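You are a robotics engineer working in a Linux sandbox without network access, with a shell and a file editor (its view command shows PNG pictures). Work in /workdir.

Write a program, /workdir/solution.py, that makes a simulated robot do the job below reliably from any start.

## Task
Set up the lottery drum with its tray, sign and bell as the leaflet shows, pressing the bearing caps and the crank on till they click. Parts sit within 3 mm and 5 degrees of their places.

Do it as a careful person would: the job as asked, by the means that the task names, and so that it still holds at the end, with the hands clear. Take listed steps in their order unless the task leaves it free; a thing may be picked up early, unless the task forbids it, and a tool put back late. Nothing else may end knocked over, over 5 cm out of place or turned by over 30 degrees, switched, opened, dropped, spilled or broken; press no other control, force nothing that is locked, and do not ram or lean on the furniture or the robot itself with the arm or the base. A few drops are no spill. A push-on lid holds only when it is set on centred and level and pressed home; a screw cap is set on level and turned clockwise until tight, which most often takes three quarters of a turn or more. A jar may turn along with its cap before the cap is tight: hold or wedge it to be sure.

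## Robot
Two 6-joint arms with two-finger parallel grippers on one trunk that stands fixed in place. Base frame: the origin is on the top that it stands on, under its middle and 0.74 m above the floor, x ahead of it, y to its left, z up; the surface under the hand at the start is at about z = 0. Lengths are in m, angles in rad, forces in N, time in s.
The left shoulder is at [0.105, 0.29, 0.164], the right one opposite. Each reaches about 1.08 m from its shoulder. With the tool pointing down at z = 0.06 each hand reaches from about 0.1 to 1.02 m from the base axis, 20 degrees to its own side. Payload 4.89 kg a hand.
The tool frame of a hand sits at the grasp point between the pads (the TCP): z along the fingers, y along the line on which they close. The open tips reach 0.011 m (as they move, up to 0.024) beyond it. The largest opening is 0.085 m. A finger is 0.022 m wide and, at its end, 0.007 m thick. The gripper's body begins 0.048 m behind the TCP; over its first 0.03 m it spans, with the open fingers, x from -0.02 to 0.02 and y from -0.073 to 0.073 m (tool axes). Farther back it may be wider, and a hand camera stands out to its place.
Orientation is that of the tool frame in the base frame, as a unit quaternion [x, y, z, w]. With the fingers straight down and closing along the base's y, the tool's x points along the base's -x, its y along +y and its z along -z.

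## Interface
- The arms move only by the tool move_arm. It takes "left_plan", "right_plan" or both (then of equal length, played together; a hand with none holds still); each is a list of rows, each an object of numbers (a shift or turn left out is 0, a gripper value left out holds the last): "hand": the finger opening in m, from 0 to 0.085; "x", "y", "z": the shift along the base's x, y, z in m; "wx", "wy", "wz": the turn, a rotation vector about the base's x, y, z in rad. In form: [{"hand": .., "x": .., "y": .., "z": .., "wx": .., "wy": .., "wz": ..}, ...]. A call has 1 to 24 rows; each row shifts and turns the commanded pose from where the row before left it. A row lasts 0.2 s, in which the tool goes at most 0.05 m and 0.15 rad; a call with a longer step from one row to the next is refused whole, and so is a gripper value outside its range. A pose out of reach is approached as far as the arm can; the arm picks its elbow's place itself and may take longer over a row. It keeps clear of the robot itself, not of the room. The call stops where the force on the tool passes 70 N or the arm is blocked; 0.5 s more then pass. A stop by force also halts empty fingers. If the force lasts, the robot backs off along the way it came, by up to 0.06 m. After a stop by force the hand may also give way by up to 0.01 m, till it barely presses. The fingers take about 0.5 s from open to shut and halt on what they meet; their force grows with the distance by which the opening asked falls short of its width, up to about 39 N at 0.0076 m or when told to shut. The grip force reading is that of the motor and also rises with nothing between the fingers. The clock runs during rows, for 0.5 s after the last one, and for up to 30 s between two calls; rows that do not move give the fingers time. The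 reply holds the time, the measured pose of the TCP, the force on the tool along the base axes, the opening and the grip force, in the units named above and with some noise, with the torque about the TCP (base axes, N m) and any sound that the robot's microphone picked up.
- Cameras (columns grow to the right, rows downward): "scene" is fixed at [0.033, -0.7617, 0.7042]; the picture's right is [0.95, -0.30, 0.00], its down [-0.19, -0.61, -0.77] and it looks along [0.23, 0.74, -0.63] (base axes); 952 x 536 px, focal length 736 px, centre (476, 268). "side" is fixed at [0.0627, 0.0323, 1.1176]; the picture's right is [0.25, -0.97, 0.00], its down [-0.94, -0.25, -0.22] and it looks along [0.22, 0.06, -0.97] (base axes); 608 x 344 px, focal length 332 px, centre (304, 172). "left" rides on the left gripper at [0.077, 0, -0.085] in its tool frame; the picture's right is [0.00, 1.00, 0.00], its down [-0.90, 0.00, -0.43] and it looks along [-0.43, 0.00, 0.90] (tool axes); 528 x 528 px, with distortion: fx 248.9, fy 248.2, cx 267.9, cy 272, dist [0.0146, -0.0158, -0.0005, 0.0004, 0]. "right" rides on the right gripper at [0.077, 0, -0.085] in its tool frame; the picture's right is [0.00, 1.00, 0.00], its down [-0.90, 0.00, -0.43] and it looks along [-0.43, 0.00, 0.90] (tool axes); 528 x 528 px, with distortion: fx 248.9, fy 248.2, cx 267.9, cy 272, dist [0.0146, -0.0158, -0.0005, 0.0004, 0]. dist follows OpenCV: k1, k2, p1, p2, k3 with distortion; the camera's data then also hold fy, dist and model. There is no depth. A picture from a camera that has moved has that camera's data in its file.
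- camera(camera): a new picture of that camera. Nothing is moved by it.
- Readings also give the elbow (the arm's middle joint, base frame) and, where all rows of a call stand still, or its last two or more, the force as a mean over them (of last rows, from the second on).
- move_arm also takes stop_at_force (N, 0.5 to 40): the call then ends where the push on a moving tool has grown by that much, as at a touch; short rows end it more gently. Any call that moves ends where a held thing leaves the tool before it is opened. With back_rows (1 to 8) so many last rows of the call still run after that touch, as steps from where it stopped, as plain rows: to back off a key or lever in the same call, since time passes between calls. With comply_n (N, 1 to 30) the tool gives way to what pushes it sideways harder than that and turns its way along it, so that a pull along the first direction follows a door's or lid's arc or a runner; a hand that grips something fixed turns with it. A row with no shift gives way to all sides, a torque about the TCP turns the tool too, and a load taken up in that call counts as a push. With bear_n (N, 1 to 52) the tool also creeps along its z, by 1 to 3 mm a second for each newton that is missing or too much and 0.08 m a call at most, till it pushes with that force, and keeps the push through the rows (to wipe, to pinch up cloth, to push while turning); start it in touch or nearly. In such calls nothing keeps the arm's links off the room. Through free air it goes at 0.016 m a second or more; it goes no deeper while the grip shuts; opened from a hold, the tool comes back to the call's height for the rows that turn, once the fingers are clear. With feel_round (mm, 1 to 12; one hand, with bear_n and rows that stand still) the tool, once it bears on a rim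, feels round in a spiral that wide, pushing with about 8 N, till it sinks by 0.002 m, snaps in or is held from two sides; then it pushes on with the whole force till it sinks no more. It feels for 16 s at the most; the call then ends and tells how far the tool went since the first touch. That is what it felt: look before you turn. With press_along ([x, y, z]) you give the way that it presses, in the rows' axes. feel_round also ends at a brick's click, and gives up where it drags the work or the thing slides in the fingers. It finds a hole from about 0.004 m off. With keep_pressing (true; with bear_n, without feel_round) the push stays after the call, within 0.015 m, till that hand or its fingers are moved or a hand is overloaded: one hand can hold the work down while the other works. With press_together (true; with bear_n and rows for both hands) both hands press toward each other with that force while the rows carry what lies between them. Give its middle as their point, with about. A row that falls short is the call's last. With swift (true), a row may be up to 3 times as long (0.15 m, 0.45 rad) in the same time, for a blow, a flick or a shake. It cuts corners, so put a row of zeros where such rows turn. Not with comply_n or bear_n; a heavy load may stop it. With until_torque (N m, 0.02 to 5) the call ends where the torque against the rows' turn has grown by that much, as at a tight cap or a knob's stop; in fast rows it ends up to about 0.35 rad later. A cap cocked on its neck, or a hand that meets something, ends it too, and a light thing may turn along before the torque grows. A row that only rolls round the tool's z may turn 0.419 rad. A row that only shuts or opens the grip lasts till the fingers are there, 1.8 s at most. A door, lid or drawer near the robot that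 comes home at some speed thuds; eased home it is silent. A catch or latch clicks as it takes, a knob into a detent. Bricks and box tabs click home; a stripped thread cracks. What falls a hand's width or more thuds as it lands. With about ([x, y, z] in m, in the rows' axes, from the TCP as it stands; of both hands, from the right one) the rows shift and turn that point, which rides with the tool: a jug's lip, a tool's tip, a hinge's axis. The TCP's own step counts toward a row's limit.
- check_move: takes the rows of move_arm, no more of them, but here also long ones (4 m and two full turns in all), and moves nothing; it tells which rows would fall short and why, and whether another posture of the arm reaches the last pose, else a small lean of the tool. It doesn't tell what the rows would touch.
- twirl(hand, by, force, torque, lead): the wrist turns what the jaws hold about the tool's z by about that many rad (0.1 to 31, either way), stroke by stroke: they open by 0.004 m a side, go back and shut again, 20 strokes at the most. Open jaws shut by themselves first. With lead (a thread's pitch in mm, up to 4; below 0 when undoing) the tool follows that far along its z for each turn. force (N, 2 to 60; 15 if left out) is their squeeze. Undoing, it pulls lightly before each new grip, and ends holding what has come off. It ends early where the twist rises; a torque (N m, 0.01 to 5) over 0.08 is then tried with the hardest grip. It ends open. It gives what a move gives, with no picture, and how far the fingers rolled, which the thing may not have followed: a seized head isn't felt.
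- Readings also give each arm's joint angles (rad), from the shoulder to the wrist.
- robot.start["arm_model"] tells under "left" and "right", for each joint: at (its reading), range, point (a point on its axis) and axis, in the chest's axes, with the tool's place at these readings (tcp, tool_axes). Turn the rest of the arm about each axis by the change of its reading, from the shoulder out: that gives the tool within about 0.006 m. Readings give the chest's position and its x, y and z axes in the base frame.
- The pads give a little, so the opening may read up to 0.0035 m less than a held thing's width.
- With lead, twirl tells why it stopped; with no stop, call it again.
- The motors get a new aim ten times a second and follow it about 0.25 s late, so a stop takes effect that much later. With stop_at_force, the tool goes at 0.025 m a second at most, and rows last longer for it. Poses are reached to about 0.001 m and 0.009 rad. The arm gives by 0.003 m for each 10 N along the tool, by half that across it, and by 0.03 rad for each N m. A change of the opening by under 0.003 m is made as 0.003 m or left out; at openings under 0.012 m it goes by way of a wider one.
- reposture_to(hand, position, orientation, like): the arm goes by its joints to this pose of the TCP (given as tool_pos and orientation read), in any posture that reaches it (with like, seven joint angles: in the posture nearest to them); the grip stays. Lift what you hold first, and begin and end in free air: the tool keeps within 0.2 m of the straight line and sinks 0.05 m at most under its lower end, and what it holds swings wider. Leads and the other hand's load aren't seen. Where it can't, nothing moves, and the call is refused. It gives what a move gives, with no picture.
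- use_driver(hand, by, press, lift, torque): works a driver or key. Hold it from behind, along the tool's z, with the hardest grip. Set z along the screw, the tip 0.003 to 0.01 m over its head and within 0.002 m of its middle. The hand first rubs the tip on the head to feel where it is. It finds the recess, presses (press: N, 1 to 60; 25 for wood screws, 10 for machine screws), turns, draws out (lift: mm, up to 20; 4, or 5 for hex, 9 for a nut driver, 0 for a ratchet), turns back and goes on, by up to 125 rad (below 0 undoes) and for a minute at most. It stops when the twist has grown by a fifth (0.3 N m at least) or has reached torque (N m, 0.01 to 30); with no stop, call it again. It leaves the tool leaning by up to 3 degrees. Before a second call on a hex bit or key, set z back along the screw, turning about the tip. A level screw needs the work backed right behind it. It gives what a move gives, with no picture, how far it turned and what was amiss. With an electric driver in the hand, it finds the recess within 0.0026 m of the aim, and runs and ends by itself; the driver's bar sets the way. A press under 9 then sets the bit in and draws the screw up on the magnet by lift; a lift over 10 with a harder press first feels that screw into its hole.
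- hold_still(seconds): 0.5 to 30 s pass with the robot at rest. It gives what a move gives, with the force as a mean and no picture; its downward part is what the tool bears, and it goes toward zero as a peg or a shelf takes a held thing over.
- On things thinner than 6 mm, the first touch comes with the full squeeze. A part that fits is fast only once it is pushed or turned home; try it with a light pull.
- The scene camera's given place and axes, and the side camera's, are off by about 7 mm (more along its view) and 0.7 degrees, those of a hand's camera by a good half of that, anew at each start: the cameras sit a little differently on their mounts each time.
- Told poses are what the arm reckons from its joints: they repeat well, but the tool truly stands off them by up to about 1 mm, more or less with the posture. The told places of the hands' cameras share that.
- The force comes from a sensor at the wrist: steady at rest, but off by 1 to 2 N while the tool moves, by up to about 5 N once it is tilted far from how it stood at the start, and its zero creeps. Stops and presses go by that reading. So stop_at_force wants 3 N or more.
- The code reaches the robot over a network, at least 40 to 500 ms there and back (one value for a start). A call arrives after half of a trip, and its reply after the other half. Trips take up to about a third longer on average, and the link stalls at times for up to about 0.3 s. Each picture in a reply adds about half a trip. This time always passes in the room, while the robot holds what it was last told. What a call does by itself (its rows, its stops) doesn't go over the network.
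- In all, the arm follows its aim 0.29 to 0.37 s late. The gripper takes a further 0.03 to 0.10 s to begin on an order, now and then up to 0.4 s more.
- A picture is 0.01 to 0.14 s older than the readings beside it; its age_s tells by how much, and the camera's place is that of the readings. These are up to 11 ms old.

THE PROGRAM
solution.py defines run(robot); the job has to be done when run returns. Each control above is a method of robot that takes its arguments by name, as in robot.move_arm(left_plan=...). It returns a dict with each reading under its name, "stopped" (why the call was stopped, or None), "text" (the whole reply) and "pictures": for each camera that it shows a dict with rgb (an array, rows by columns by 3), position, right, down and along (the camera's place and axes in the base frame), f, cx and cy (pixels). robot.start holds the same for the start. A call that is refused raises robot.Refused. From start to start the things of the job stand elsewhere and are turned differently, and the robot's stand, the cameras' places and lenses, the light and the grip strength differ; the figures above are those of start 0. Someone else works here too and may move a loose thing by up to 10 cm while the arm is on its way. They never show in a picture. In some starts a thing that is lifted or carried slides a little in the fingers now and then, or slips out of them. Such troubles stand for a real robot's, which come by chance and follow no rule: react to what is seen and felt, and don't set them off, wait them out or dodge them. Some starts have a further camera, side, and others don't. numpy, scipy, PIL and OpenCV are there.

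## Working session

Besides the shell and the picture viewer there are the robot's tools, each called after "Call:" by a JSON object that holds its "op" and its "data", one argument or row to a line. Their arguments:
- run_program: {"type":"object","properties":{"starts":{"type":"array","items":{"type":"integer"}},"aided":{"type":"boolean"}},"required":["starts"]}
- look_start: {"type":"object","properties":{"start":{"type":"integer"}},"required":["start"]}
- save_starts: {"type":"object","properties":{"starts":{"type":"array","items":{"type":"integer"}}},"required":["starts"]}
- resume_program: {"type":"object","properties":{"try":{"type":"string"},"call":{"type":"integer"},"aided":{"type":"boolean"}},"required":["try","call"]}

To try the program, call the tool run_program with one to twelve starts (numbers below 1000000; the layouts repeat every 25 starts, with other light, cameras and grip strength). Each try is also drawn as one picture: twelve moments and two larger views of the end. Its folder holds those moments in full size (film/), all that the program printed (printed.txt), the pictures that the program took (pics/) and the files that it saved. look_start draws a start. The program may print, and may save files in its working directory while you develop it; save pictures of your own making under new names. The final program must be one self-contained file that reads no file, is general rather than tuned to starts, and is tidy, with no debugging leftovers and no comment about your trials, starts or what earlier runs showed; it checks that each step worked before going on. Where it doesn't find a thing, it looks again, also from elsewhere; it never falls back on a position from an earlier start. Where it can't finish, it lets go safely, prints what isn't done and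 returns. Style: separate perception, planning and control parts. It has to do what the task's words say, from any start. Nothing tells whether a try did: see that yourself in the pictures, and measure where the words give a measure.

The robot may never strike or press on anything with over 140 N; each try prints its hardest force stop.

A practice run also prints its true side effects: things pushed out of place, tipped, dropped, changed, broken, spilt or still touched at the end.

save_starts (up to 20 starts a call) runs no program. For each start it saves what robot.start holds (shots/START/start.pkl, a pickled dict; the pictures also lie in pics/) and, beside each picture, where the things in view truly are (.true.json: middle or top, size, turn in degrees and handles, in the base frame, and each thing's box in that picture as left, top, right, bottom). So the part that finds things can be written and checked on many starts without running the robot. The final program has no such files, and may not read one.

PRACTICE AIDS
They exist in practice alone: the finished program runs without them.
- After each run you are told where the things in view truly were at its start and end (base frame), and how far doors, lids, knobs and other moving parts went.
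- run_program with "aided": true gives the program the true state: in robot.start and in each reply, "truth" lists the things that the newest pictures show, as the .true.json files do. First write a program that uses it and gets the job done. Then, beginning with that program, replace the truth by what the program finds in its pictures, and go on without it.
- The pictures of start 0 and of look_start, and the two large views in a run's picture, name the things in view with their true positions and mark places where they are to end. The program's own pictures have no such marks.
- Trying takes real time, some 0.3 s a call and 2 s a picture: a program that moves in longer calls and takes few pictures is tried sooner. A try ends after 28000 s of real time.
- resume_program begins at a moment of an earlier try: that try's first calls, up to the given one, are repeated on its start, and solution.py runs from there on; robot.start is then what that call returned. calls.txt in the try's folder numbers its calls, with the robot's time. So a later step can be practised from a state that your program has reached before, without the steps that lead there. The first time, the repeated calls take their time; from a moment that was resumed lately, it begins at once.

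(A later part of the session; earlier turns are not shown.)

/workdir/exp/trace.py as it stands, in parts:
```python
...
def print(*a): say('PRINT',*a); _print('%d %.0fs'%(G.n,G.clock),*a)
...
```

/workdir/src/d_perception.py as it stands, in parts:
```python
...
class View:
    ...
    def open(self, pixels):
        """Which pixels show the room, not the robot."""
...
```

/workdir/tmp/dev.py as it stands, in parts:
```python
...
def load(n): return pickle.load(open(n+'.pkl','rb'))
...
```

View /workdir/tmp/o.png

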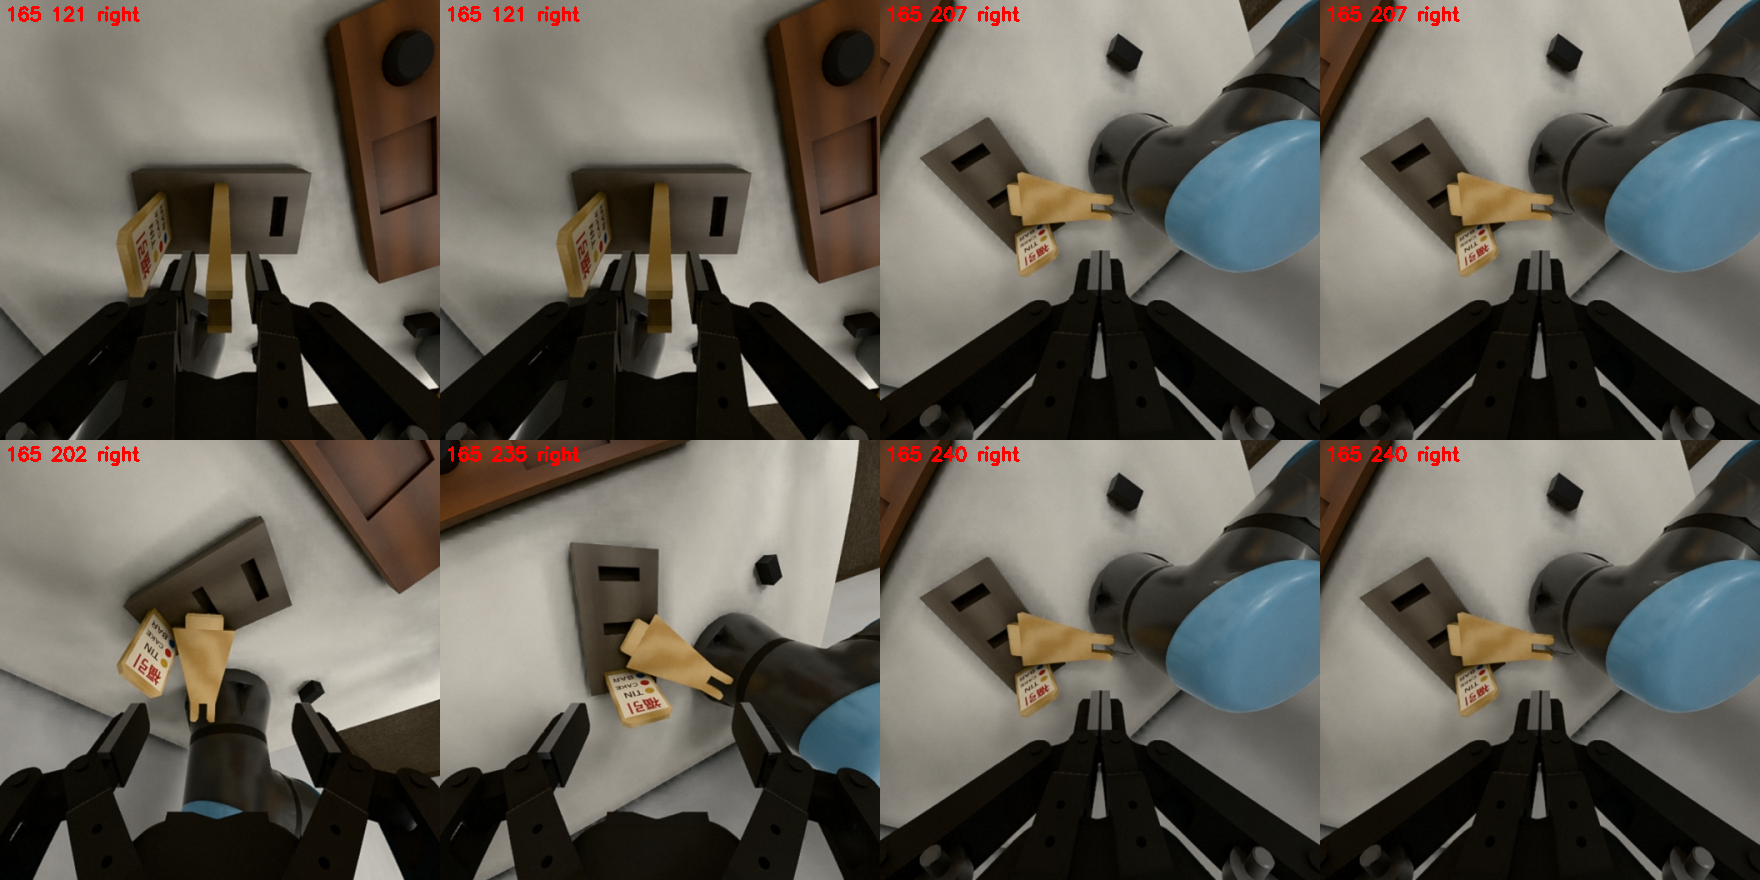

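```bash
cd /workdir && cp -r src src_bak13 && cat src/a_geometry.py | sed -n 1,229p && cat tmp/t70.py tmp/par.sh exp/trace.py
```

```text
"""Sets up the lottery drum: posts, tray, drum, bearing caps, crank, sign, bell.

The file has five parts: geometry and the parts' shapes, perception, planning,
control, and the job itself.  Lengths are in metres, poses are 4x4 matrices.
"""
import contextlib
import functools
import itertools
import re
from collections import namedtuple

import cv2
import numpy as np
from scipy.spatial import ConvexHull
from scipy.spatial.transform import Rotation

# =============================================================================
# Geometry
# =============================================================================

MM = 0.001
DEG = np.pi / 180
X, Y, Z = np.eye(3)


def first(entry):
    """What a score or cost with its subject is sorted by."""
    return entry[0]


def unit(v):
    v = np.asarray(v, float)
    return v / np.maximum(np.linalg.norm(v, axis=-1, keepdims=True), 1e-12)


def frame(rotation=None, origin=(0, 0, 0)):
    pose = np.eye(4)
    if rotation is not None:
        pose[:3, :3] = rotation
    pose[:3, 3] = origin
    return pose


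def shift(x=0.0, y=0.0, z=0.0):
    return frame(None, (x, y, z))


def turn(vector, about=(0, 0, 0)):
    """The pose that turns by a rotation vector about a point."""
    rotation = cv2.Rodrigues(np.asarray(vector, float))[0]
    return frame(rotation, about - rotation @ np.asarray(about, float))


def twist(six):
    """The pose of a shift (first three numbers) and a turn (last three)."""
    return shift(*six[:3]) @ turn(six[3:])


def inverse(pose):
    return np.linalg.inv(pose)


def place(pose, points):
    return np.asarray(points, float) @ pose[:3, :3].T + pose[:3, 3]


def rotation_between(start, end):
    """The rotation vector, in the outer axes, from one pose to another."""
    return Rotation.from_matrix(end[:3, :3] @ start[:3, :3].T).as_rotvec()


def gap(one, other):
    """Distance and angle between two poses."""
    return np.linalg.norm(one[:3, 3] - other[:3, 3]), np.linalg.norm(rotation_between(one, other))


def slant(pose):
    """How far a pose's z axis is from pointing straight down."""
    return np.arccos(np.clip(-pose[2, 2], -1, 1))


def wrap(angle):
    return (angle + np.pi) % (2 * np.pi) - np.pi


class Solid:
    """A convex body of one colour: its corners, face planes and edges."""

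    def __init__(self, corners, colour=None):
        self.corners = np.asarray(corners, float)
        self.colour = colour
        hull = ConvexHull(self.corners)
        planes = hull.equations
        _, distinct = np.unique(np.round(planes, 5) + 0.0, axis=0, return_index=True)
        self.normals, self.offsets = planes[distinct, :3], planes[distinct, 3]
        self.triangles = self.corners[hull.simplices]
        self.triangle_normals = planes[:, :3]
        self.edges = []
        for i, neighbours in enumerate(hull.neighbors):
            for k, j in enumerate(neighbours):
                if i < j and planes[i, :3] @ planes[j, :3] < 0.9999:
                    a, b = self.corners[np.delete(hull.simplices[i], k)]
                    self.edges.append((a, b, planes[i, :3], planes[j, :3]))

    def distance(self, points):
        """Signed distance to the nearest face plane; never more than the true distance."""
        return (points @ self.normals.T + self.offsets).max(axis=-1)

    def crossed(self, points, eye):
        """Which of the sight lines from the points to the eye pass through the body."""
        at_point = points @ self.normals.T + self.offsets + 0.15 * MM
        at_eye = self.normals @ eye + self.offsets + 0.15 * MM
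        slope = at_point - at_eye
        share = at_point / np.where(np.abs(slope) < 1e-12, 1e-12, slope)
        enters = np.where(slope >= 0, share, 0.0).max(axis=1)
        leaves = np.where(slope < 0, share, 1.0).min(axis=1)
        return np.maximum(enters, 0.0) < np.minimum(leaves, 1.0)


def box(xs, ys, zs, colour=None):
    """A box from its ranges in millimetres."""
    return Solid(np.array(list(itertools.product(xs, ys, zs)), float) * MM, colour)


def plate(outline, thickness, colour):
    """A flat piece in the x-z plane from its outline in millimetres."""
    return Solid(np.array([(x, y, z) for x, z in outline for y in (-thickness / 2, thickness / 2)]) * MM, colour)


def turned(profile, colour, axis=2, centre=(0, 0, 0), sides=24):
    """A body of revolution from (place along the axis, radius) pairs in millimetres."""
    angles = (np.arange(sides) + 0.5) * 2 * np.pi / sides
    corners = np.array([(r * np.cos(a), r * np.sin(a), h) for h, r in profile for a in angles])
    return Solid((np.roll(corners, axis + 1, axis=1) + centre) * MM, colour)


def outline(points, normal):
    """The edges of a closed line, in millimetres, drawn on or cut into a face."""
    points = np.asarray(points, float) * MM
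    return [(a, b, normal, normal) for a, b in zip(points, np.roll(points, -1, axis=0))]


def rectangle(x, y, width, depth, z):
    return outline([(x + i * width / 2, y + j * depth / 2, z) for i, j in ((-1, -1), (1, -1), (1, 1), (-1, 1))], Z)


class Shape:
    """A rigid thing made of solids, with sample points on its edges and its surface."""

    def __init__(self, solids, lines=(), spacing=2.5 * MM):
        self.solids, self.lines = solids, lines
        self.corners = np.vstack([solid.corners for solid in solids])
        self.low, self.high = self.corners.min(axis=0), self.corners.max(axis=0)
        self.centre = (self.low + self.high) / 2
        self.radius = np.linalg.norm(self.corners - self.centre, axis=1).max()
        self._sample_edges(spacing)
        self._sample_surface(spacing)
        self.centroid = self.skin.mean(axis=0)
        points = np.vstack([self.corners, self.edge_points, self.skin]
                           + [solid.corners.mean(axis=0) for solid in solids])
        self.probes = points[np.unique(np.round(points / (6 * MM)), axis=0, return_index=True)[1]]

    def _buried(self, points, owner, depth):
        others = [solid.distance(points) < -depth for solid in self.solids if solid is not owner]
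        return np.any(others, axis=0) if others else np.zeros(len(points), bool)

    def _sample_edges(self, spacing):
        rows, self.edge_colours = [], []
        sources = [(solid, edge) for solid in self.solids for edge in solid.edges]
        for solid, (a, b, left, right) in sources + [(None, line) for line in self.lines]:
            length = np.linalg.norm(b - a)
            if length < 0.4 * spacing:
                continue
            count = max(1, int(length / spacing))
            points = a + (np.arange(count)[:, None] + 0.5) / count * (b - a)
            rounded = solid is not None and left @ right > np.cos(35 * DEG)
            if solid is not None:
                points = points[~self._buried(points, solid, -0.01 * MM)]
            rows += [np.r_[point, unit(b - a), left, right, rounded] for point in points]
            self.edge_colours += [solid.colour if solid else ""] * len(points)
        rows = np.array(rows)
        self.edge_points, self.edge_ways = rows[:, 0:3], rows[:, 3:6]
        self.edge_faces, self.edge_rounded = (rows[:, 6:9], rows[:, 9:12]), rows[:, 12] > 0
        self.edge_colours = np.array(self.edge_colours)

    def _sample_surface(self, spacing):
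        random = np.random.default_rng(0)
        points, normals, colours = [], [], []
        for solid in self.solids:
            a, b, c = solid.triangles.transpose(1, 0, 2)
            areas = np.linalg.norm(np.cross(b - a, c - a), axis=1) / 2
            count = int(areas.sum() / (1.6 * spacing) ** 2) + 4
            picks = np.searchsorted(np.cumsum(areas), (np.arange(count) + 0.5) / count * areas.sum())
            found = np.einsum("nk,nkd->nd", random.dirichlet(np.ones(3), count), solid.triangles[picks])
            keep = ~self._buried(found, solid, -0.01 * MM)
            points.append(found[keep])
            normals.append(solid.triangle_normals[picks][keep])
            colours += [solid.colour] * int(keep.sum())
        self.skin, self.skin_normals, self.skin_colours = np.vstack(points), np.vstack(normals), np.array(colours)

    def distance(self, points):
        return np.min([solid.distance(points) for solid in self.solids], axis=0)

    def within(self, points, reach):
        """Which points lie within reach of the bounding box."""
        return np.all((points > self.low - reach) & (points < self.high + reach), axis=-1)

    def hides(self, points, eye):
        """Which points the shape hides from an eye; a solid that holds the eye hides nothing."""
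        sights = unit(points - eye)
        aside = np.linalg.norm(np.cross(sights, self.centre - eye), axis=1)
        near, hidden = np.flatnonzero(aside < self.radius), np.zeros(len(points), bool)
        for solid in self.solids if len(near) else []:
            if solid.distance(eye) > 6 * MM:
                hidden[near] |= solid.crossed(points[near], eye)
        return hidden


def joined(*pieces):
    """One shape out of several, each given with its pose."""
    solids = [Solid(place(pose, solid.corners), solid.colour) for shape, pose in pieces for solid in shape.solids]
    lines = [(*place(pose, line[:2]), *(line[2:] @ pose[:3, :3].T)) for shape, pose in pieces for line in shape.lines]
    return Shape(solids, lines, spacing=4 * MM)


def room_among(points, bodies):
    """How far each point is from the nearest of some things, given as shapes and poses; at most a metre."""
    return np.min([np.ones(len(points))]
                  + [shape.distance(place(inverse(pose), points)) for shape, pose in bodies], axis=0)
exec(open('/workdir/tmp/dry.py').read())
import io
np.set_printoptions(precision=2,suppress=True,linewidth=200)
ATTEMPTS=2
FALLEN=pickle.load(open('/workdir/tmp/fallen.pkl','rb'))
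def setup(n,name):
    job=upto(n,name); sc=job.scene; _,_,rel,tilt=next(f for f in FALLEN if f[:2]==(n,name))
    sc.add(name,sc.poses['base']@rel); job.clicked={'cap 1','cap 2'}-{name}
    job.arms.nudge({hand: (0.45 - job.arms.aim[hand][2, 3]) * Z for hand in HANDS}, 8)
    return job,tilt
if sys.argv[0].endswith('t70.py'):
  for a in sys.argv[1:]:
    n,_,only=a.partition(':'); n=int(n)
    for name in [f[1] for f in FALLEN if f[0]==n and f[1].replace(' ','').startswith(only)]:
        job,tilt=setup(n,name); sc=job.scene; sh=kind_of(name).shape; c=place(sc.poses[name],sh.centre)
        if room_among(place(sc.poses[name],sh.probes),sc.bodies(name,'rack')).min()<-6*MM: print(n,name,'collides'); continue
        t=time.time(); o=io.StringIO()
        with contextlib.redirect_stdout(o), contextlib.suppress(Trouble): job.persist(name,functools.partial(job.do_step,name))
        print(n,'%-6s'%name,'tilt %3.0f'%tilt,c,'OK  ' if job.done(name) else 'FAIL','%.0fs'%(time.time()-t),*[l.partition(':')[2] or l for l in LOGS],o.getvalue().replace('\n',' ')[:90],flush=True)
#!/bin/bash
# usage: par.sh script n...
s=$1; shift
printf '%s\n' "$@" | OMP_NUM_THREADS=1 xargs -P 2 -I{} sh -c "timeout 280 python $s {} > /workdir/tmp/par_{}.txt 2>&1 || echo {} TIMEOUT >> /workdir/tmp/par_{}.txt"
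for n in "$@"; do cat /workdir/tmp/par_$n.txt; rm /workdir/tmp/par_$n.txt; done
import pickle,time,traceback,os
np.set_printoptions(precision=2,suppress=True,linewidth=200)
NAMES={'lottery drum base':'base','drum post':'post','prize sign':'sign','post rack':'rack','ball tray':'tray','bearing cap':'cap','hand bell':'bell','lottery drum':'drum','drum crank':'crank','lottery drum leaflet':'leaflet'}
KNOWN={'text','pictures','truth','clock','chest position','chest axes'}|{h+'_'+k for h in HANDS for k in('tool_pos','orientation','wrist_force','moment','width','gripper_force','joint angles','elbow')}
def heading(pose): return np.arctan2(pose[1,0],pose[0,0])
def six(D): return np.r_[D[:3,3]*1000,Rotation.from_matrix(D[:3,:3]).as_rotvec()/DEG].round(1)
def brief(r):
    return ' | '.join((a+': '+str(b))[:260] for a,b in r.items() if a not in KNOWN and b and 'joints allow' not in a and 'mean force' not in a and not a.startswith('stopped in')).replace("the force on the tool changed by as much as was asked; the commanded pose now lies on the row's line, as far along as the tool got",'force')
class G: limit=4200; cpu=1400; wall=5000; w0=time.time(); n=0; clock=0; last=[]; job=None; depth=0; pics=0; t0=time.process_time()
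_print=print
def say(*a):
    with open('trace.txt','a') as f: _print('%4d %4.0fs'%(G.n,G.clock)+' '*G.depth,*a,file=f)
def print(*a): say('PRINT',*a); _print('%d %.0fs'%(G.n,G.clock),*a)
class Spy:
    def __init__(s,robot): s.r=robot; s.start=robot.start; s.Refused=robot.Refused
    def __getattr__(s,k):
        f=getattr(s.r,k)
        def g(**kw):
            if G.clock>G.limit or time.process_time()-G.t0>G.cpu or time.time()-G.w0>G.wall: raise RuntimeError('time limit')
            G.n+=1; r=f(**kw); G.clock=r.get('clock',G.clock)
            if k=='camera':
                G.pics+=1; G.last=[t for t in r.get('truth') or [] if isinstance(t,dict) and 'centre' in t]
            if k=='move_arm' and (r['stopped'] and not(kw.get('stop_at_force')==6 and 'as much as was asked' in r['stopped'] and len(kw.get('left_plan') or kw['right_plan'])>13) or r.get('heard') or 'bear_n' in kw):
                say('  >',{a:b for a,b in kw.items() if 'plan' not in a and a!='press_along'},brief(r),*[np.array(r[h+'_wrist_force']) for h in HANDS if h+'_plan' in kw])
            return r
        return g
def truth(*kinds):
    sc=G.job.scene; B=inverse(sc.poses['base'])
    for t in G.last:
        if NAMES.get(t['name']) in kinds: say('  truth',NAMES[t['name']],(place(B,t['centre'])*1000).round(1),'yaw',round(wrap(t['yaw']*DEG-heading(sc.poses['base']))/DEG,1),'tilt',t['tilt'],t['foot_top_z'])
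def arg(a):
    if isinstance(a,str): return a
    if isinstance(a,Carry): return '%s w%.0f/%.0f slant %.0f cost %.2f'%(a.hand,a.grasp.width*1e3,a.opening*1e3,slant(a.target@a.grasp.tool)/DEG,a.cost)
    if isinstance(a,np.ndarray): return str((a[:3,3] if a.ndim==2 else a).round(3))+(' %.0fdeg'%(heading(a)/DEG) if a.ndim==2 else '')
    if isinstance(a,(float,np.floating)): return '%.3f'%a
    return ''
def wrap_method(cls,name,before=True,after=None):
    f=getattr(cls,name)
    def g(s,*a,**k):
        if before: say(name,*filter(None,map(arg,a)))
        G.depth+=1
        try: r=f(s,*a,**k)
        except Trouble as e:
            say('! %s: %s'%(name,e)); raise
        finally: G.depth-=1
        if after: after(s,r,*a)
        return r
    setattr(cls,name,g)
def wrap_func(name,after):
    f=globals()[name]
    def g(*a,**k):
        t=time.process_time(); r=f(*a,**k); after(r,time.process_time()-t,*a); return r
    globals()[name]=g
_measure=Lookout.measure
def measure(s,name,views):
    old=s.scene.poses[name]; shape=kind_of(name).shape
    try: _measure(s,name,views)
    finally:
        say('  measured',name,six(inverse(old)@s.scene.poses[name]),np.round(likeness(shape,s.scene.poses[name],views,s.scene.bodies(name)),2))
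        if name=='base': truth('base')
Lookout.measure=measure
wrap_method(Lookout,'_safe_pans',False,lambda s,r,h,v: say('  safe pans',h,np.round(r,2))); wrap_method(Lookout,'find'); wrap_method(Lookout,'_closer',True,lambda s,r,*a: say('  closer %.2f'%r[0],arg(r[1])))
LOG={}
_view=Pilot.view
def view(s,hand,picture=None):
    v=_view(s,hand,picture); v.n=G.n
    if hand not in HANDS: return v
    LOG[G.n,hand]=dict(hand=hand,read={k:x for k,x in s.arms.reading.items() if k not in('pictures','truth','arm_model')},mount=s.mounts[hand].copy(),poses=dict(s.scene.poses),holders=dict(s.scene.holders),loads={h:l and (l.name,l.pose,l.gripped,tuple(l.grasp),l.target) for h,l in s.loads.items()},truth=G.last)
    return v
Pilot.view=view
wrap_method(Lookout,'_search',False,lambda s,r,name,views,*a_: say('  search',name,len(views),*['%.2f%s'%(a,arg(b)) for a,b in r[:4]]))
wrap_method(Lookout,'look_at',False,lambda s,r,p,*a: say('  looked at',p.round(2),'from',r.eye.round(2)))
wrap_method(Lookout,'_calibrate',False,lambda s,r,h,e: say('  mount',h,six(s.pilot.mounts[h])))
_shows=Lookout.shows
def shows(s,name,views):
    r=_shows(s,name,views)
    if r<0.55 or s.scene.holders[name]: say('  shows',name,round(r,2),round(likeness(kind_of(name).shape,s.scene.poses[name],views,s.scene.bodies(name))[1],2))
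    if s.scene.holders[name]: truth(name.split()[0])
    return r
Lookout.shows=shows
wrap_method(Lookout,'drum_roll',False,lambda s,r,*a:(say('  drum roll',round(r/DEG,1)),truth('drum','crank')))
for m in 'pick set_down seat press_cap press_crank turn_drum drag'.split(): wrap_method(Fitter,m)
wrap_method(Pilot,'go_over',False); wrap_method(Pilot,'shun'); wrap_method(Pilot,'go_to_best',False)
_track=Fitter._track
def track(s,hand,views):
    t=time.process_time(); r=_track(s,hand,views); new=s.pilot.loads[hand]; T=s.arms.pose(hand)
    if new:
        c=place(T@new.pose,new.shape.centre)
        tr=[(((np.array(t['centre'])-c)*1000).round(1),t['tilt']) for t in G.last if NAMES.get(t['name'])==new.name.split()[0] and np.linalg.norm(c-t['centre'])<0.04]
        say('  slid',six(new.pose@inverse(new.gripped))[:3],'w %.1f'%(s.arms.opening(hand)*1e3),'truth-model',*tr,'%.1fs'%(time.process_time()-t))
    return r
Fitter._track=track
wrap_func('between_pads',lambda r,t,*a: say('  between fingers %.2f'%r))
def inseat(s,hand):
    l=s.pilot.loads[hand]; return (place(inverse(s.scene.poses['base'])@s.arms.pose(hand)@l.pose,(0,0,0))-STEPS[l.name].seat[:3,3])*1000
def _pecked(s,r,hand,rel,out):
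    l=s.pilot.loads[hand]; say('  peck',((rel-STEPS[l.name].seat)[:2,3]*1000).round(1),'-> %.1f'%(r*1000),inseat(s,hand).round(1)[:2],'F',(s.arms.force(hand)@s.scene.poses['base'][:3,:3]).round(1))
wrap_method(Fitter,'_peck',False,_pecked)
wrap_method(Fitter,'_slide_in',False)
wrap_method(Fitter,'_push_on',False,lambda s,r,*a: say('  home',r))
def _crept(s,r,hand,step,zero,stand):
    B=G.job.scene.poses['base'][:3,:3]
    say('  crept %.1f'%(step@B[:,0]*1000),inseat(G.job.fitter,hand).round(1),'F',((s.force(hand)-zero)@B).round(1),'helper',((s.pose(OTHER[hand])-stand)[:3,3]@B*1000).round(1),'w %.1f'%(s.opening(hand)*1e3))
wrap_method(Arms,'creep',False,_crept)
wrap_func('plan_carry',lambda r,t,*a: t>3 and say('  plan_carry',r and arg(r),'%.1fs'%t))
wrap_func('plan_relay',lambda r,t,*a: say('  plan_relay',r and arg(r),'%.1fs'%t))
wrap_func('plan_drag',lambda r,t,*a: say('  plan_drag',r and (r.hand,r.way),'%.1fs'%t))
wrap_func('hatch_contrasts',lambda r,t,*a: say('  hatch',r))
wrap_method(Lookout,'_right_way_up',False,lambda s,r,name,pose,views: say('  way up %.2f -> %.2f'%(pose[2,2],r[2,2])))
wrap_func('plan_stroke',lambda r,t,*a: say('  stroke',r and (r.hand,round(r.angle/DEG)),'%.1fs'%t))
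wrap_func('search_roll',lambda r,t,*a: say('  roll score %.2f %.1fs'%(r[0],t)))
def save(tag):
    j=G.job; sc=j.scene
    say('== checkpoint',tag,'cpu %.0f'%(time.process_time()-G.t0),'pics',G.pics)
    pickle.dump(dict(n=G.n,scene=vars(sc),mounts=j.pilot.mounts,aim=j.arms.aim,clicked=j.clicked,loads={h:l and (l.name,l.pose,l.gripped,tuple(l.grasp),l.target) for h,l in j.pilot.loads.items()}),open('%04d.pkl'%G.n,'wb'))
_persist=Job.persist
def persist(s,title,action):
    save('before '+title); return _persist(s,title,action)
Job.persist=persist
_init=Job.__init__
RESUME=None
def init(s,robot):
    _init(s,robot); G.job=s
    if RESUME:
        D=pickle.load(open(RESUME,'rb')); G.n=D['n']; vars(s.scene).update(D['scene']); s.pilot.mounts,s.arms.aim,s.clicked=D['mounts'],D['aim'],D['clicked']
        s.pilot.loads={h:l and Load(kind_of(l[0]).shape,l[1],l[2],l[0],Grasp(*l[3]),l[4]) for h,l in D['loads'].items()}; s.lookout.uncalibrated.clear()
        s.lookout.survey=lambda:None
Job.__init__=init
_run=run
def run(robot):
    try: _run(Spy(robot))
    except RuntimeError as e: print(e)
    except Exception: print(traceback.format_exc())
    pickle.dump(LOG,open('views.pkl','wb'))
    print('END %d calls %.0fs cpu %.0f'%(G.n,G.clock,time.process_time()-G.t0),'pics',G.pics)
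```

```bash
cd /workdir && grep -l "fallen.pkl" tmp/*.py; cat $(grep -l "dump.*fallen.pkl" tmp/*.py); python - <<'EOF'
import pickle
F=pickle.load(open('/workdir/tmp/fallen.pkl','rb')); print(len(F)); 
EOF
grep -h "slipped out" runs/*/printed.txt | sed 's/^[0-9]* [0-9]*s //' | sort | uniq -c; grep -l "slipped out" runs/*/printed.txt | wc -l; ls -d runs/* | wc -l
```

```text
tmp/mkfallen.py
tmp/t70.py
exec(open('/workdir/tmp/rdev.py').read())
out=[]
for s in range(75,87):
    known=pickle.load(open('/workdir/tmp/lostposes%d.pkl'%s,'rb'))
    R=Run(21,s); D=pickle.load(open(R.d+'/drops.pkl','rb')); L=R.L[R.key(D['drops'][0]['wide'][0])]['poses']['base']
    for d in D['drops']:
        sh=kind_of(d['name']).shape; P=known[d['name']]
        if np.linalg.norm(place(P,sh.centre)-d['truth']['centre'])>0.006: continue
        if d['name'][:3] in('cap','tra') and abs(np.arccos(P[2,2])/DEG-d['truth']['tilt'])>90: P=P@turn(np.pi*Y,sh.centre)
        out.append((s-75,d['name'],inverse(L)@P,d['truth']['tilt']))
pickle.dump(out,open('/workdir/tmp/fallen.pkl','wb')); print(len(out))
94
      2 The bell slipped out of the left hand.
      4 The bell slipped out of the right hand.
      6 The cap 1 slipped out of the left hand.
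      3 The cap 1 slipped out of the right hand.
      2 The cap 2 slipped out of the left hand.
      2 The cap 2 slipped out of the right hand.
      4 The crank slipped out of the left hand.
      4 The crank slipped out of the right hand.
      3 The drum slipped out of the right hand.
      7 The post 1 slipped out of the left hand.
      3 The post 1 slipped out of the right hand.
      1 The post 2 slipped out of the left hand.
      1 The post 2 slipped out of the right hand.
      7 The sign slipped out of the left hand.
      5 The sign slipped out of the right hand.
      1 The tray slipped out of the left hand.
      6 The tray slipped out of the right hand.
29
116
```

```bash
cd /workdir && for d in runs/0{1,2,3}*; do [ -f $d/trace.txt ] && [ ! -f $d/drops.pkl ] && grep -q "slipped out" $d/trace.txt && { echo "## $d"; grep -n "left the tool\|^.\{11\} *pick \|slipped out\|plan_drag\|plan_relay" $d/trace.txt | grep -B2 -A2 "slipped out" | cut -c1-110 | grep -v "^--" ; }; done 2>/dev/null | awk '/^##/{print;next} /left the tool/{print "   LEFT",$2,$3;next} /slipped/{print "   SLIP",$2,$3,$6,$7;next} /pick/{print "   pick",$2,$3,$5,$6;next} {print "   ",$4,$5}' | tr '\n' ' ' | sed 's/## /\n/g' | tr -s ' ' | cut -c1-420
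```

```text
runs/022_start101 pick 478 810s sign right LEFT 494 837s SLIP 495 838s sign slipped plan_relay right pick 514 875s sign right 
runs/022_start102 pick 101 191s tray right LEFT 117 218s SLIP 118 219s tray slipped pick 139 258s tray right pick 206 383s drum right 
runs/022_start104 pick 316 564s crank left LEFT 330 585s SLIP 331 586s crank slipped pick 418 735s crank right pick 536 912s sign right 
runs/022_start105 pick 96 175s tray left LEFT 112 200s SLIP 113 202s tray slipped pick 128 220s tray left pick 185 331s drum right 
runs/022_start109 pick 219 450s cap 1 LEFT 236 480s SLIP 237 481s cap 1 plan_relay right pick 262 542s cap 1 pick 345 732s cap 1 LEFT 362 767s SLIP 363 768s cap 1 plan_relay right pick 394 838s cap 1 
runs/023_start125 pick 38 54s post 1 SLIP 53 110s post 1 plan_relay None plan_drag ('left', pick 971 1927s drum right pick 1980s pick 1 left SLIP 2007s PRINT 1 slipped pick 2044s pick 1 right pick 2138s pick 2 left pick 2267s pick right w22/42 LEFT 2288s > SLIP 2289s PRINT slipped out pick 2325s pick right w22/42 pick 2552s pick left w6/26 SLIP 2578s PRINT slipped out left w6/26 pick 2598s pick left w6/26 
runs/023_start126 pick 42 102s post 1 SLIP 59 127s post 1 LEFT 61 131s pick 83 178s post 1 pick 226 434s cap 1 pick 268 518s cap 2 SLIP 286 551s cap 2 pick 307 607s cap 2 pick 380 736s crank left LEFT 394 760s SLIP 395 761s crank slipped pick 418 803s crank left pick 655 1152s sign right SLIP 672 1180s sign slipped plan_relay right pick 691 1208s sign right LEFT 707 1268s SLIP 708 1269s sign slipped plan_relay right 
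runs/023_start127 pick 36 51s post 1 SLIP 54 109s post 1 pick 71 146s post 1 pick 101 196s post 2 pick 162 298s drum right pick 192 350s cap 1 SLIP 212 386s cap 1 plan_relay None plan_drag ('right', pick 541 1046s crank right pick 633 1182s sign left SLIP 650 1212s sign slipped plan_relay left pick 665 1236s sign left 
runs/023_start128 pick 425 848s cap 1 pick 531 1070s cap 2 SLIP 550 1112s cap 2 plan_relay right pick 565 1142s cap 2 pick 829 1835s crank left pick 922 2010s sign left SLIP 944 2060s sign slipped plan_relay None plan_drag None 
runs/023_start129 pick 38 60s post 1 pick 66 144s post 2 SLIP 83 183s post 2 plan_relay left pick 124 271s post 2 pick 247 523s drum right pick 285 583s cap 1 SLIP 306 619s cap 1 pick 328 660s cap 1 pick 395 795s cap 2 pick 478 951s crank left pick 595 1147s sign right SLIP 615 1190s sign slipped pick 636 1239s sign left pick 675 1312s bell left 
runs/023_start130 pick 121 247s tray left pick 190 379s drum right SLIP 209 409s drum slipped plan_relay left pick 232 477s drum left pick 533 1401s cap 1 LEFT 550 1435s SLIP 551 1437s cap 1 pick 566 1459s cap 1 pick 607 1565s cap 2 pick 705 1747s crank right LEFT 721 1774s SLIP 732 1796s crank slipped pick 944 2313s crank right pick 2468s pick left w6/26 
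runs/023_start131 pick 40 58s post 1 SLIP 58 117s post 1 pick 76 162s post 1 pick 106 216s post 2 pick 196 375s cap 1 pick 250 474s cap 2 SLIP 269 503s cap 2 plan_relay left pick 293 564s cap 2 
runs/023_start132 pick 95 191s tray right pick 124 241s drum right SLIP 141 267s drum slipped pick 156 304s drum left pick 184 354s cap 1 pick 302 566s crank right LEFT 318 591s SLIP 329 608s crank slipped pick 398 734s crank right pick 503 896s sign left SLIP 519 923s sign slipped plan_relay left pick 538 965s sign left pick 775 1411s sign right pick 818 1484s bell right SLIP 835 1516s bell slipped plan_relay right 
runs/023_start133 pick 36 55s post 1 SLIP 56 117s post 1 plan_relay left pick 71 146s post 1 pick 461 895s crank right pick 564 1051s sign left SLIP 581 1078s sign slipped plan_relay left pick 600 1117s sign left 
runs/023_start134 pick 38 57s post 1 SLIP 56 114s post 1 pick 75 153s post 1 pick 105 203s post 2 pick 171 331s drum right pick 199 388s cap 1 SLIP 219 420s cap 1 plan_relay None plan_drag ('right', 
runs/023_start135 pick 47 100s post 1 SLIP 65 147s post 1 pick 85 198s post 1 LEFT 101 225s SLIP 102 226s post 1 pick 123 267s post 1 LEFT 139 294s SLIP 140 295s post 1 pick 159 333s post 1 pick 188 390s post 2 pick 307 632s tray right pick 336 686s drum right SLIP 354 718s drum slipped plan_relay right pick 485 1122s drum right pick 688 1540s crank left pick 788 1704s sign left SLIP 804 1737s sign slipped plan_relay
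runs/023_start136 pick 182 370s drum right pick 212 429s cap 1 SLIP 232 463s cap 1 plan_relay right pick 250 512s cap 1 pick 405 820s crank left pick 505 988s sign left SLIP 523 1023s sign slipped plan_relay None plan_drag ('left', pick 708 1511s sign right LEFT 802 1696s SLIP 803 1697s sign slipped plan_relay right pick 818 1728s sign right 
runs/024_start155 pick 315 520s crank right LEFT 340 568s SLIP 341 569s crank slipped pick 407 686s crank right pick 523 847s sign left 
runs/024_start161 pick 404 756s bell left LEFT 420 781s SLIP 421 782s bell slipped plan_relay right pick 440 826s bell right 
runs/030_start14 pick 97 191s tray right LEFT 283 492s SLIP 284 493s tray slipped pick 311 546s tray left pick 315 556s tray left 
runs/030_start17 pick 119 240s tray right LEFT 134 265s SLIP 135 266s tray slipped pick 152 294s tray right pick 219 418s drum right 
runs/031_start165 pick 108 242s post 2 LEFT 126 275s SLIP 127 276s post 2 plan_relay None plan_drag ('right', 
runs/031_start170 pick 233 450s cap 2 LEFT 251 485s SLIP 252 486s cap 2 plan_relay left pick 268 520s cap 2 pick 439 903s crank left LEFT 454 928s SLIP 455 930s crank slipped pick 497 1008s crank right pick 598 1168s sign left 
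runs/031_start21 pick 217 444s cap 1 LEFT 236 487s SLIP 237 488s cap 1 plan_relay right pick 262 538s cap 1 
```

```bash
cd /workdir && which gcc cc g++ clang tcc rustc go; python -c "import numba" ; pip list 2>/dev/null | head -30; cat src/g_lookout.py
```

```text
# Likeness from which a thing counts as found without a closer look, after one, for want of a better,
# and as worth a look.
SURE, CONFIRMED, FAIR, LIKELY = 0.62, 0.5, 0.45, 0.36
WIDE_LOOK, SEARCH_LOOK, NEAR_LOOK = 0.36, 0.28, 0.17
# Seen from the leaflet: the part of the table on which the kit lies, and the spots at which to look for it.
KIT_AREA, KIT_EDGE, TABLE_FRONT, TABLE_BACK = Area(shift(-0.29, 0.035), (0.33, 0.5)), -0.43, -0.7, 0.08
SPOTS = ((-0.26, -0.22), (-0.26, 0.28), (-0.48, 0.14), (-0.12, 0.33),
         (-0.42, 0.42), (-0.48, -0.18), (-0.3, 0.03), (-0.1, -0.3))


class Lookout:
    """Finds the things with the hands' cameras and keeps the scene up to date."""

    def __init__(self, pilot):
        self.pilot, self.arms, self.scene = pilot, pilot.arms, pilot.scene
        self.hatch_known = False
        self.uncalibrated = list(HANDS)
        self.missed = set()

    def kit_area(self):
        return KIT_AREA._replace(middle=self.scene.poses["leaflet"] @ KIT_AREA.middle)

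    def spots(self):
        return [place(self.scene.poses["leaflet"], (x, y, 0.02)) for x, y in SPOTS]

    def look_at(self, point, height, left_out=(), earlier=(), side=None):
        """A new view of a point from a height, from a given side or from another one than some earlier views."""
        bodies = self.scene.bodies(*left_out) + [(MAST, SAME), (ARM_FEET, SAME)]
        hands = [hand for hand in HANDS if not self.pilot.loads[hand]]
        poses, costs = looks_at(point, height, bodies, [view.eye for view in earlier], side)
        hand, _ = self.pilot.go_to_best(hands, poses, costs, WIDEST)
        return self.pilot.view(hand)

    def survey(self):
        """Finds the leaflet, the walls and all things of the kit, and calibrates the cameras on the base."""
        arms, pilot, scene = self.arms, self.pilot, self.scene
        pictures = arms.robot.start["pictures"]
        overviews = [pilot.view(camera, picture) for camera, picture in pictures.items() if camera not in HANDS]
        views = [pilot.view(hand, pictures.get(hand)) for hand in HANDS]
        arms.nudge({hand: (0.45 - arms.aim[hand][2, 3]) * Z for hand in HANDS}, 8)
        views += [pilot.view(hand) for hand in HANDS]
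        pilot.early_pans = {hand: self._safe_pans(hand, overviews + views) for hand in HANDS}
        views += self._find_leaflet()
        scene.walls = walls_around(scene.poses["leaflet"], views)
        views += [self.look_at(spot, WIDE_LOOK) for spot in self.spots()[:2]]
        self.find("base", views, sure=CONFIRMED)
        views += self.calibrate(views)
        for name in ("rack", "drum", "bell", "tray", "crank", "cap 1", "cap 2"):
            with contextlib.suppress(Trouble):
                self.find(name, views)
            if name == "bell":
                pilot.early_pans.clear()

    def _safe_pans(self, hand, views):
        """The pans that take a shoulder no farther over the table, nor up to anything that may be the bell."""
        pan, around = self.arms.joints(hand)[0], Area(mirrored(hand, shift(*ARM_FOOT)), (0.18, 0.18))
        low, high = free_pans(hand, pan, [(MAST, SAME)] + [(BELL, shift(*spot)) for spot in golden_spots(views, around)])
        return max(low, min(pan, 0) - 0.03), high

    def _find_leaflet(self):
        views = []
        for hand, (y, tilt) in itertools.product(HANDS[::-1], ((-0.14, 20), (-0.02, 20), (-0.25, 30), (0.08, 30))):
            poses = [mirrored(hand, shift(x, y + aside, 0.42) @ turn(-tilt * DEG * Y) @ DOWN)
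                     for x in (0.36, 0.33) for aside in (0, -0.05, -0.1)]
            free = rank_poses(self.pilot.space(hand), poses, 0.1 * np.arange(6), self.arms.joints(hand), WIDEST)
            with contextlib.suppress(Trouble):
                if free:
                    self.pilot.go(hand, min(free, key=first)[1])
                    views.append(self.pilot.view(hand))
                    score, pose = search_leaflet(views)
                    if score > 0.45:
                        self.scene.add("leaflet", pose)
                        return views
        raise Trouble("the leaflet is not to be seen")

    def calibrate(self, earlier=()):
        """Calibrates the hands' cameras that still need it and can get over the base.  Gives the views taken."""
        views = []
        for hand in sorted(self.uncalibrated, key=lambda hand: self.arms.pose(hand)[2, 3]):
            with contextlib.suppress(Trouble):
                views += self._calibrate(hand, [view for view in earlier if view.mount is self.pilot.mounts[hand]])
                self.uncalibrated.remove(hand)
        return views

    def _calibrate(self, hand, earlier):
        """Corrects where a hand's camera sits, from its earlier views of the base and three with the wrist rolled."""
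        base, views = self.scene.poses["base"], []
        poses = [shift(*base[:2, 3] + (x, y), 0.27) @ DOWN
                 for x in (-0.04, 0, 0.04, 0.08, 0.12) for y in (-0.04, 0, 0.04)]
        self.pilot.go_to_best([hand], poses, [5 * np.linalg.norm(pose[:2, 3] - base[:2, 3]) for pose in poses])
        posture = self.arms.joints(hand)
        for roll in (-1.9, 0.0, 1.9) if posture[5] < 0 else (1.9, 0.0, -1.9):
            with contextlib.suppress(Trouble):
                self.pilot.go(hand, np.r_[posture[:5], roll])
            views.append(self.pilot.view(hand))
        earlier, others = best_views(earlier, BASE, base[:3, 3], 3), self.scene.bodies("base")
        self.scene.move("base", fit(BASE, base, earlier + views, others, reaches=(10, 6, 3, 2.5), calibrate=True))
        return views

    def _sought(self, name):
        """The shape to look for under a name, and the things that may hide it."""
        scene = self.scene
        shape = scene.whole(name) if name in scene.poses else FULL_RACK if name == "rack" else kind_of(name).shape
        return shape, self.scene.bodies(*scene.group(name)) + [(MAST, SAME), (ARM_FEET, SAME)]

    def _may_have_fallen(self, name):
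        return name in STEPS and (name in self.scene.poses or name in self.missed)

    def _weighed(self, name, found, views):
        """Some likely poses of a thing, best first, with their likeness lowered by how odd each would be."""
        scene, (shape, others), weighed = self.scene, self._sought(name), []
        for score, pose in found:
            x, y, _ = place(inverse(scene.poses["leaflet"]) @ pose, shape.centre)
            if TABLE_FRONT < x < TABLE_BACK and (y > KIT_EDGE or name in scene.poses):
                toppled = pose[2, :3] @ scene.poses.get(name, pose)[2, :3] < 0.9
                odds = credit(shape, pose, views, others) * (1 - 0.2 * (y < KIT_EDGE)) * (1 - 0.04 * toppled)
                weighed.append((score * odds, pose))
        return sorted(weighed, key=first, reverse=True)

    def _search(self, name, views, area):
        """Likely poses of a thing, with all that sits on it, in an area."""
        (shape, others), kind, fallen = self._sought(name), kind_of(name), self._may_have_fallen(name)
        rests = headings(kind.rests if fallen else kind.rests[:1], kind.twins if shape is kind.shape else [SAME])
        found = search(shape, rests, views, area, others, *[self.scene.floor] * fallen)
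        for niche in self.scene.niches(name) if fallen else []:
            found.append(judged(shape, niche, best_views(views, shape, place(niche, shape.centre), 4), others, SEATED))
        return self._weighed(name, found, views)

    def _closer(self, name, pose):
        """Looks at a likely pose from several sides.  Gives the best pose's likeness, that pose and the views."""
        (shape, others), fallen = self._sought(name), self._may_have_fallen(name)
        point, views = place(pose, shape.centre), []
        for _ in range(2 + fallen):
            views.append(self.look_at(point, NEAR_LOOK + 0.1 * (shape.radius > 0.08), self.scene.group(name), views))
        found = self._search(name, views, Area(shift(*point[:2]), (0.03 + shape.radius,) * 2))
        more = [polish(shape, pose, views, others)]
        if fallen:
            more += [(score - 0.04, tumbled) for score, tumbled in search_tumbled(shape, views, point, others)]
        score, pose = max(found + self._weighed(name, more, views), key=first, default=(0.0, pose))
        return score, self._right_way_up(name, pose, views) if fallen and score > LIKELY else pose, views

    def _right_way_up(self, name, pose, views):
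        """A hollow part has the same outline when upside down: gives the pose in which its closed end looks plain."""
        shape, others = self._sought(name)
        if shape not in CLOSED_ENDS:
            return pose
        end, options = CLOSED_ENDS[shape], []
        for option in (pose, pose @ turn(np.pi * Y, shape.centre)):
            side = option[:3, :3] @ end.normal
            if side[2] > -0.3 and not hollowness(end, option, views, others):
                with contextlib.suppress(Trouble):
                    views.append(self.look_at(place(pose, shape.centre), NEAR_LOOK, [name], side=side))
            options.append((min(hollowness(end, option, views, others), default=0.41 - 0.27 * abs(side[2])), option))
        return min(options, key=first)[1]

    def _leads(self, name, views):
        """Looks for a thing where it was last and then all over the table, and gives its likely poses one by one.

        A part that leans on something looks little like one that lies flat, so after each round come some faint leads.
        """
        scene, shape, fallen, followed = self.scene, kind_of(name).shape, self._may_have_fallen(name), []
        rounds = [[None], self.spots()[2:]] if views else [self.spots()]
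        if name in scene.poses:
            last = place(scene.poses[name], shape.centre) * (1, 1, 0) + 0.02 * Z
            rounds = [[last, last], sorted(self.spots(), key=lambda spot: np.linalg.norm(spot - last))]

        def fresh(found, least):
            for score, pose in sorted(found, key=first, reverse=True):
                point = place(pose, shape.centre)
                if score > least and all(np.linalg.norm(point - old) > max(0.025, 0.8 * shape.radius * fallen)
                                         or score > faint + 0.2 for faint, old in followed):
                    followed.append((score, point))
                    yield score, pose

        leads = []
        for spots in rounds:
            for spot in spots:
                with contextlib.suppress(Trouble):
                    if spot is not None:
                        views.append(self.look_at(spot, SEARCH_LOOK, scene.group(name), views[-2:]))
                    area = self.kit_area() if spot is None else Area(shift(*spot[:2]), (0.2, 0.2))
                    found = self._search(name, views, area)
                    yield from itertools.islice(fresh(found, LIKELY), 4 - 2 * fallen)
                    leads += found
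            yield from itertools.islice(fresh(leads, 0.06 if fallen else LIKELY), 2 + len(spots) // 2)

    def find(self, name, views=None, sure=SURE):
        """Follows the leads to a thing until the pictures confirm one; failing that, takes the best if it is fair."""
        views, best = [] if views is None else views, (FAIR, None)
        plainness = 0.1 * name.startswith("cap")  # many things look a little like a cap
        for score, pose in self._leads(name, views):
            with contextlib.suppress(Trouble):
                if score < sure + plainness:
                    score, pose, close = self._closer(name, pose)
                    views += close
                best = max(best, (score, pose), key=first)
            if best[0] > CONFIRMED + 1.5 * plainness + 0.03 * self._may_have_fallen(name):
                break
        if best[1] is None:
            self.missed.add(name)
            raise Trouble(f"the {name} is not to be found")
        self._enter(name, best[1])

    def _enter(self, name, pose):
        scene = self.scene
        seated = self._may_have_fallen(name) and scene.sits(name, pose)
        if name == "drum":
            self.hatch_known = not self._may_have_fallen(name)
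        if name in scene.poses:
            scene.move(name, pose)
        elif name == "rack":
            for part, seat in RACK_PLACES.items():
                scene.add(part, pose @ seat, "rack")
        scene.add(name, pose, ("drum" if name == "crank" else "base") if seated else None)
        scene.doubtful.discard(name)
        if seated:
            scene.centre(name)

    def clear_doubts(self):
        """Finds again what was not where it had been."""
        scene = self.scene
        for name in [name for name in ("base", "rack", *STEPS) if name in scene.doubtful and name in scene.poses]:
            if scene.holders[name]:
                self.find("rack" if scene.holders[name] == "rack" else "base")
                if self.shows(name, self.views_of(name, 2)) > LIKELY:
                    scene.doubtful.discard(name)
                    continue
            self.find(name, sure=1.0)

    def views_of(self, name, count):
        shape, pose, views = kind_of(name).shape, self.scene.poses[name], []
        top = place(pose, shape.corners)[:, 2].max()
        for _ in range(count):
            views.append(self.look_at(place(pose, shape.centre), max(top + 0.08, NEAR_LOOK),
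                                      self.scene.group(name), views))
        return views

    def shows(self, name, views):
        """How well some views show a thing at the place where it is taken to be.  The sign may lean in its slot."""
        poses = [self.scene.poses[name] @ turn(lean * DEG * X) for lean in ((0, -3, 3) if name == "sign" else (0,))]
        return max(judged(kind_of(name).shape, pose, views, self.scene.bodies(name), SEATED)[0] for pose in poses)

    def confirm(self, name, views):
        """Makes sure that a part sits in its place; where some views leave a doubt, by two close ones."""
        if self.shows(name, views) < CONFIRMED and self.shows(name, self.views_of(name, 2)) < LIKELY:
            self.scene.doubtful.add(name)
            raise Trouble(f"the {name} is not to be seen in its place")

    def measure(self, name, views):
        """Takes a thing's exact pose from close views."""
        shape, others = kind_of(name).shape, self.scene.bodies(name)
        score, pose = judged(shape, self.scene.poses[name], views, others, LYING, (7, 4, 2.5))
        for way in (X, -X, Y, -Y) if score < SURE else ():
            better, shifted = judged(shape, shift(*9 * MM * way) @ pose, views, others, LYING, (13, 7, 4, 2.5))
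            if better > score + 0.05:
                score, pose = better, shifted
        if score < LIKELY:
            self.scene.doubtful.add(name)
            raise Trouble(f"the {name} is not where it was")
        self.scene.move(name, pose)

    def review(self, view):
        """Checks the loose things in a view, and follows up those that have been moved."""
        scene, moved = self.scene, []
        for name in [name for name, holder in scene.holders.items() if holder is None and name != "leaflet"]:
            shape, pose, others = kind_of(name).shape, scene.poses[name], self.scene.bodies(name)
            if likeness(shape, pose, [view], others)[1] < 0.3 or self.shows(name, [view]) > LIKELY:
                continue
            for score, found in self._search(name, [view], Area(shift(*pose[:2, 3]), (0.13, 0.13)))[:1]:
                distance = np.linalg.norm(place(found, shape.centre) - place(pose, shape.centre))
                if score > CONFIRMED + 0.1 and distance > 4 * MM:
                    scene.move(name, found)
                    moved.append(name)
                    if found[2, :3] @ pose[2, :3] < 0.9:
                        scene.doubtful.add(name)
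        if moved:
            raise Trouble(f"the {' and the '.join(moved)} had been moved")

    def drum_roll(self, span):
        """Looks how far the mounted drum is turned from where the leaflet shows it.  An unseen hatch is below."""
        scene, views = self.scene, self.views_of("drum", 2)
        self.measure("base", views)
        others = self.scene.bodies(*scene.group("drum"))
        pose = scene.seat("drum") @ turn(scene.roll_of("drum") * X)
        score, pose = search_roll(scene.whole("drum"), pose, views, others, span)
        if score < LIKELY:
            raise Trouble("the drum is not to be seen on its posts")
        if not self.hatch_known and "crank" not in scene.group("drum"):
            contrasts, faces = hatch_contrasts(pose, views), pose @ DRUM_FACES
            self.hatch_known = contrasts.max() > 0.08
            pose = faces[np.argmax(contrasts if self.hatch_known else -faces[:, 2, 2])]
        scene.move("drum", pose)
        scene.centre("drum")
        return scene.roll_of("drum")which: no gcc in (/usr/local/sbin:/usr/local/bin:/usr/sbin:/usr/bin:/sbin:/bin)
which: no cc in (/usr/local/sbin:/usr/local/bin:/usr/sbin:/usr/bin:/sbin:/bin)
which: no g++ in (/usr/local/sbin:/usr/local/bin:/usr/sbin:/usr/bin:/sbin:/bin)
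which: no clang in (/usr/local/sbin:/usr/local/bin:/usr/sbin:/usr/bin:/sbin:/bin)
which: no tcc in (/usr/local/sbin:/usr/local/bin:/usr/sbin:/usr/bin:/sbin:/bin)
which: no rustc in (/usr/local/sbin:/usr/local/bin:/usr/sbin:/usr/bin:/sbin:/bin)
which: no go in (/usr/local/sbin:/usr/local/bin:/usr/sbin:/usr/bin:/sbin:/bin)
Traceback (most recent call last):
  File "<string>", line 1, in <module>
    import numba
ModuleNotFoundError: No module named 'numba'
```

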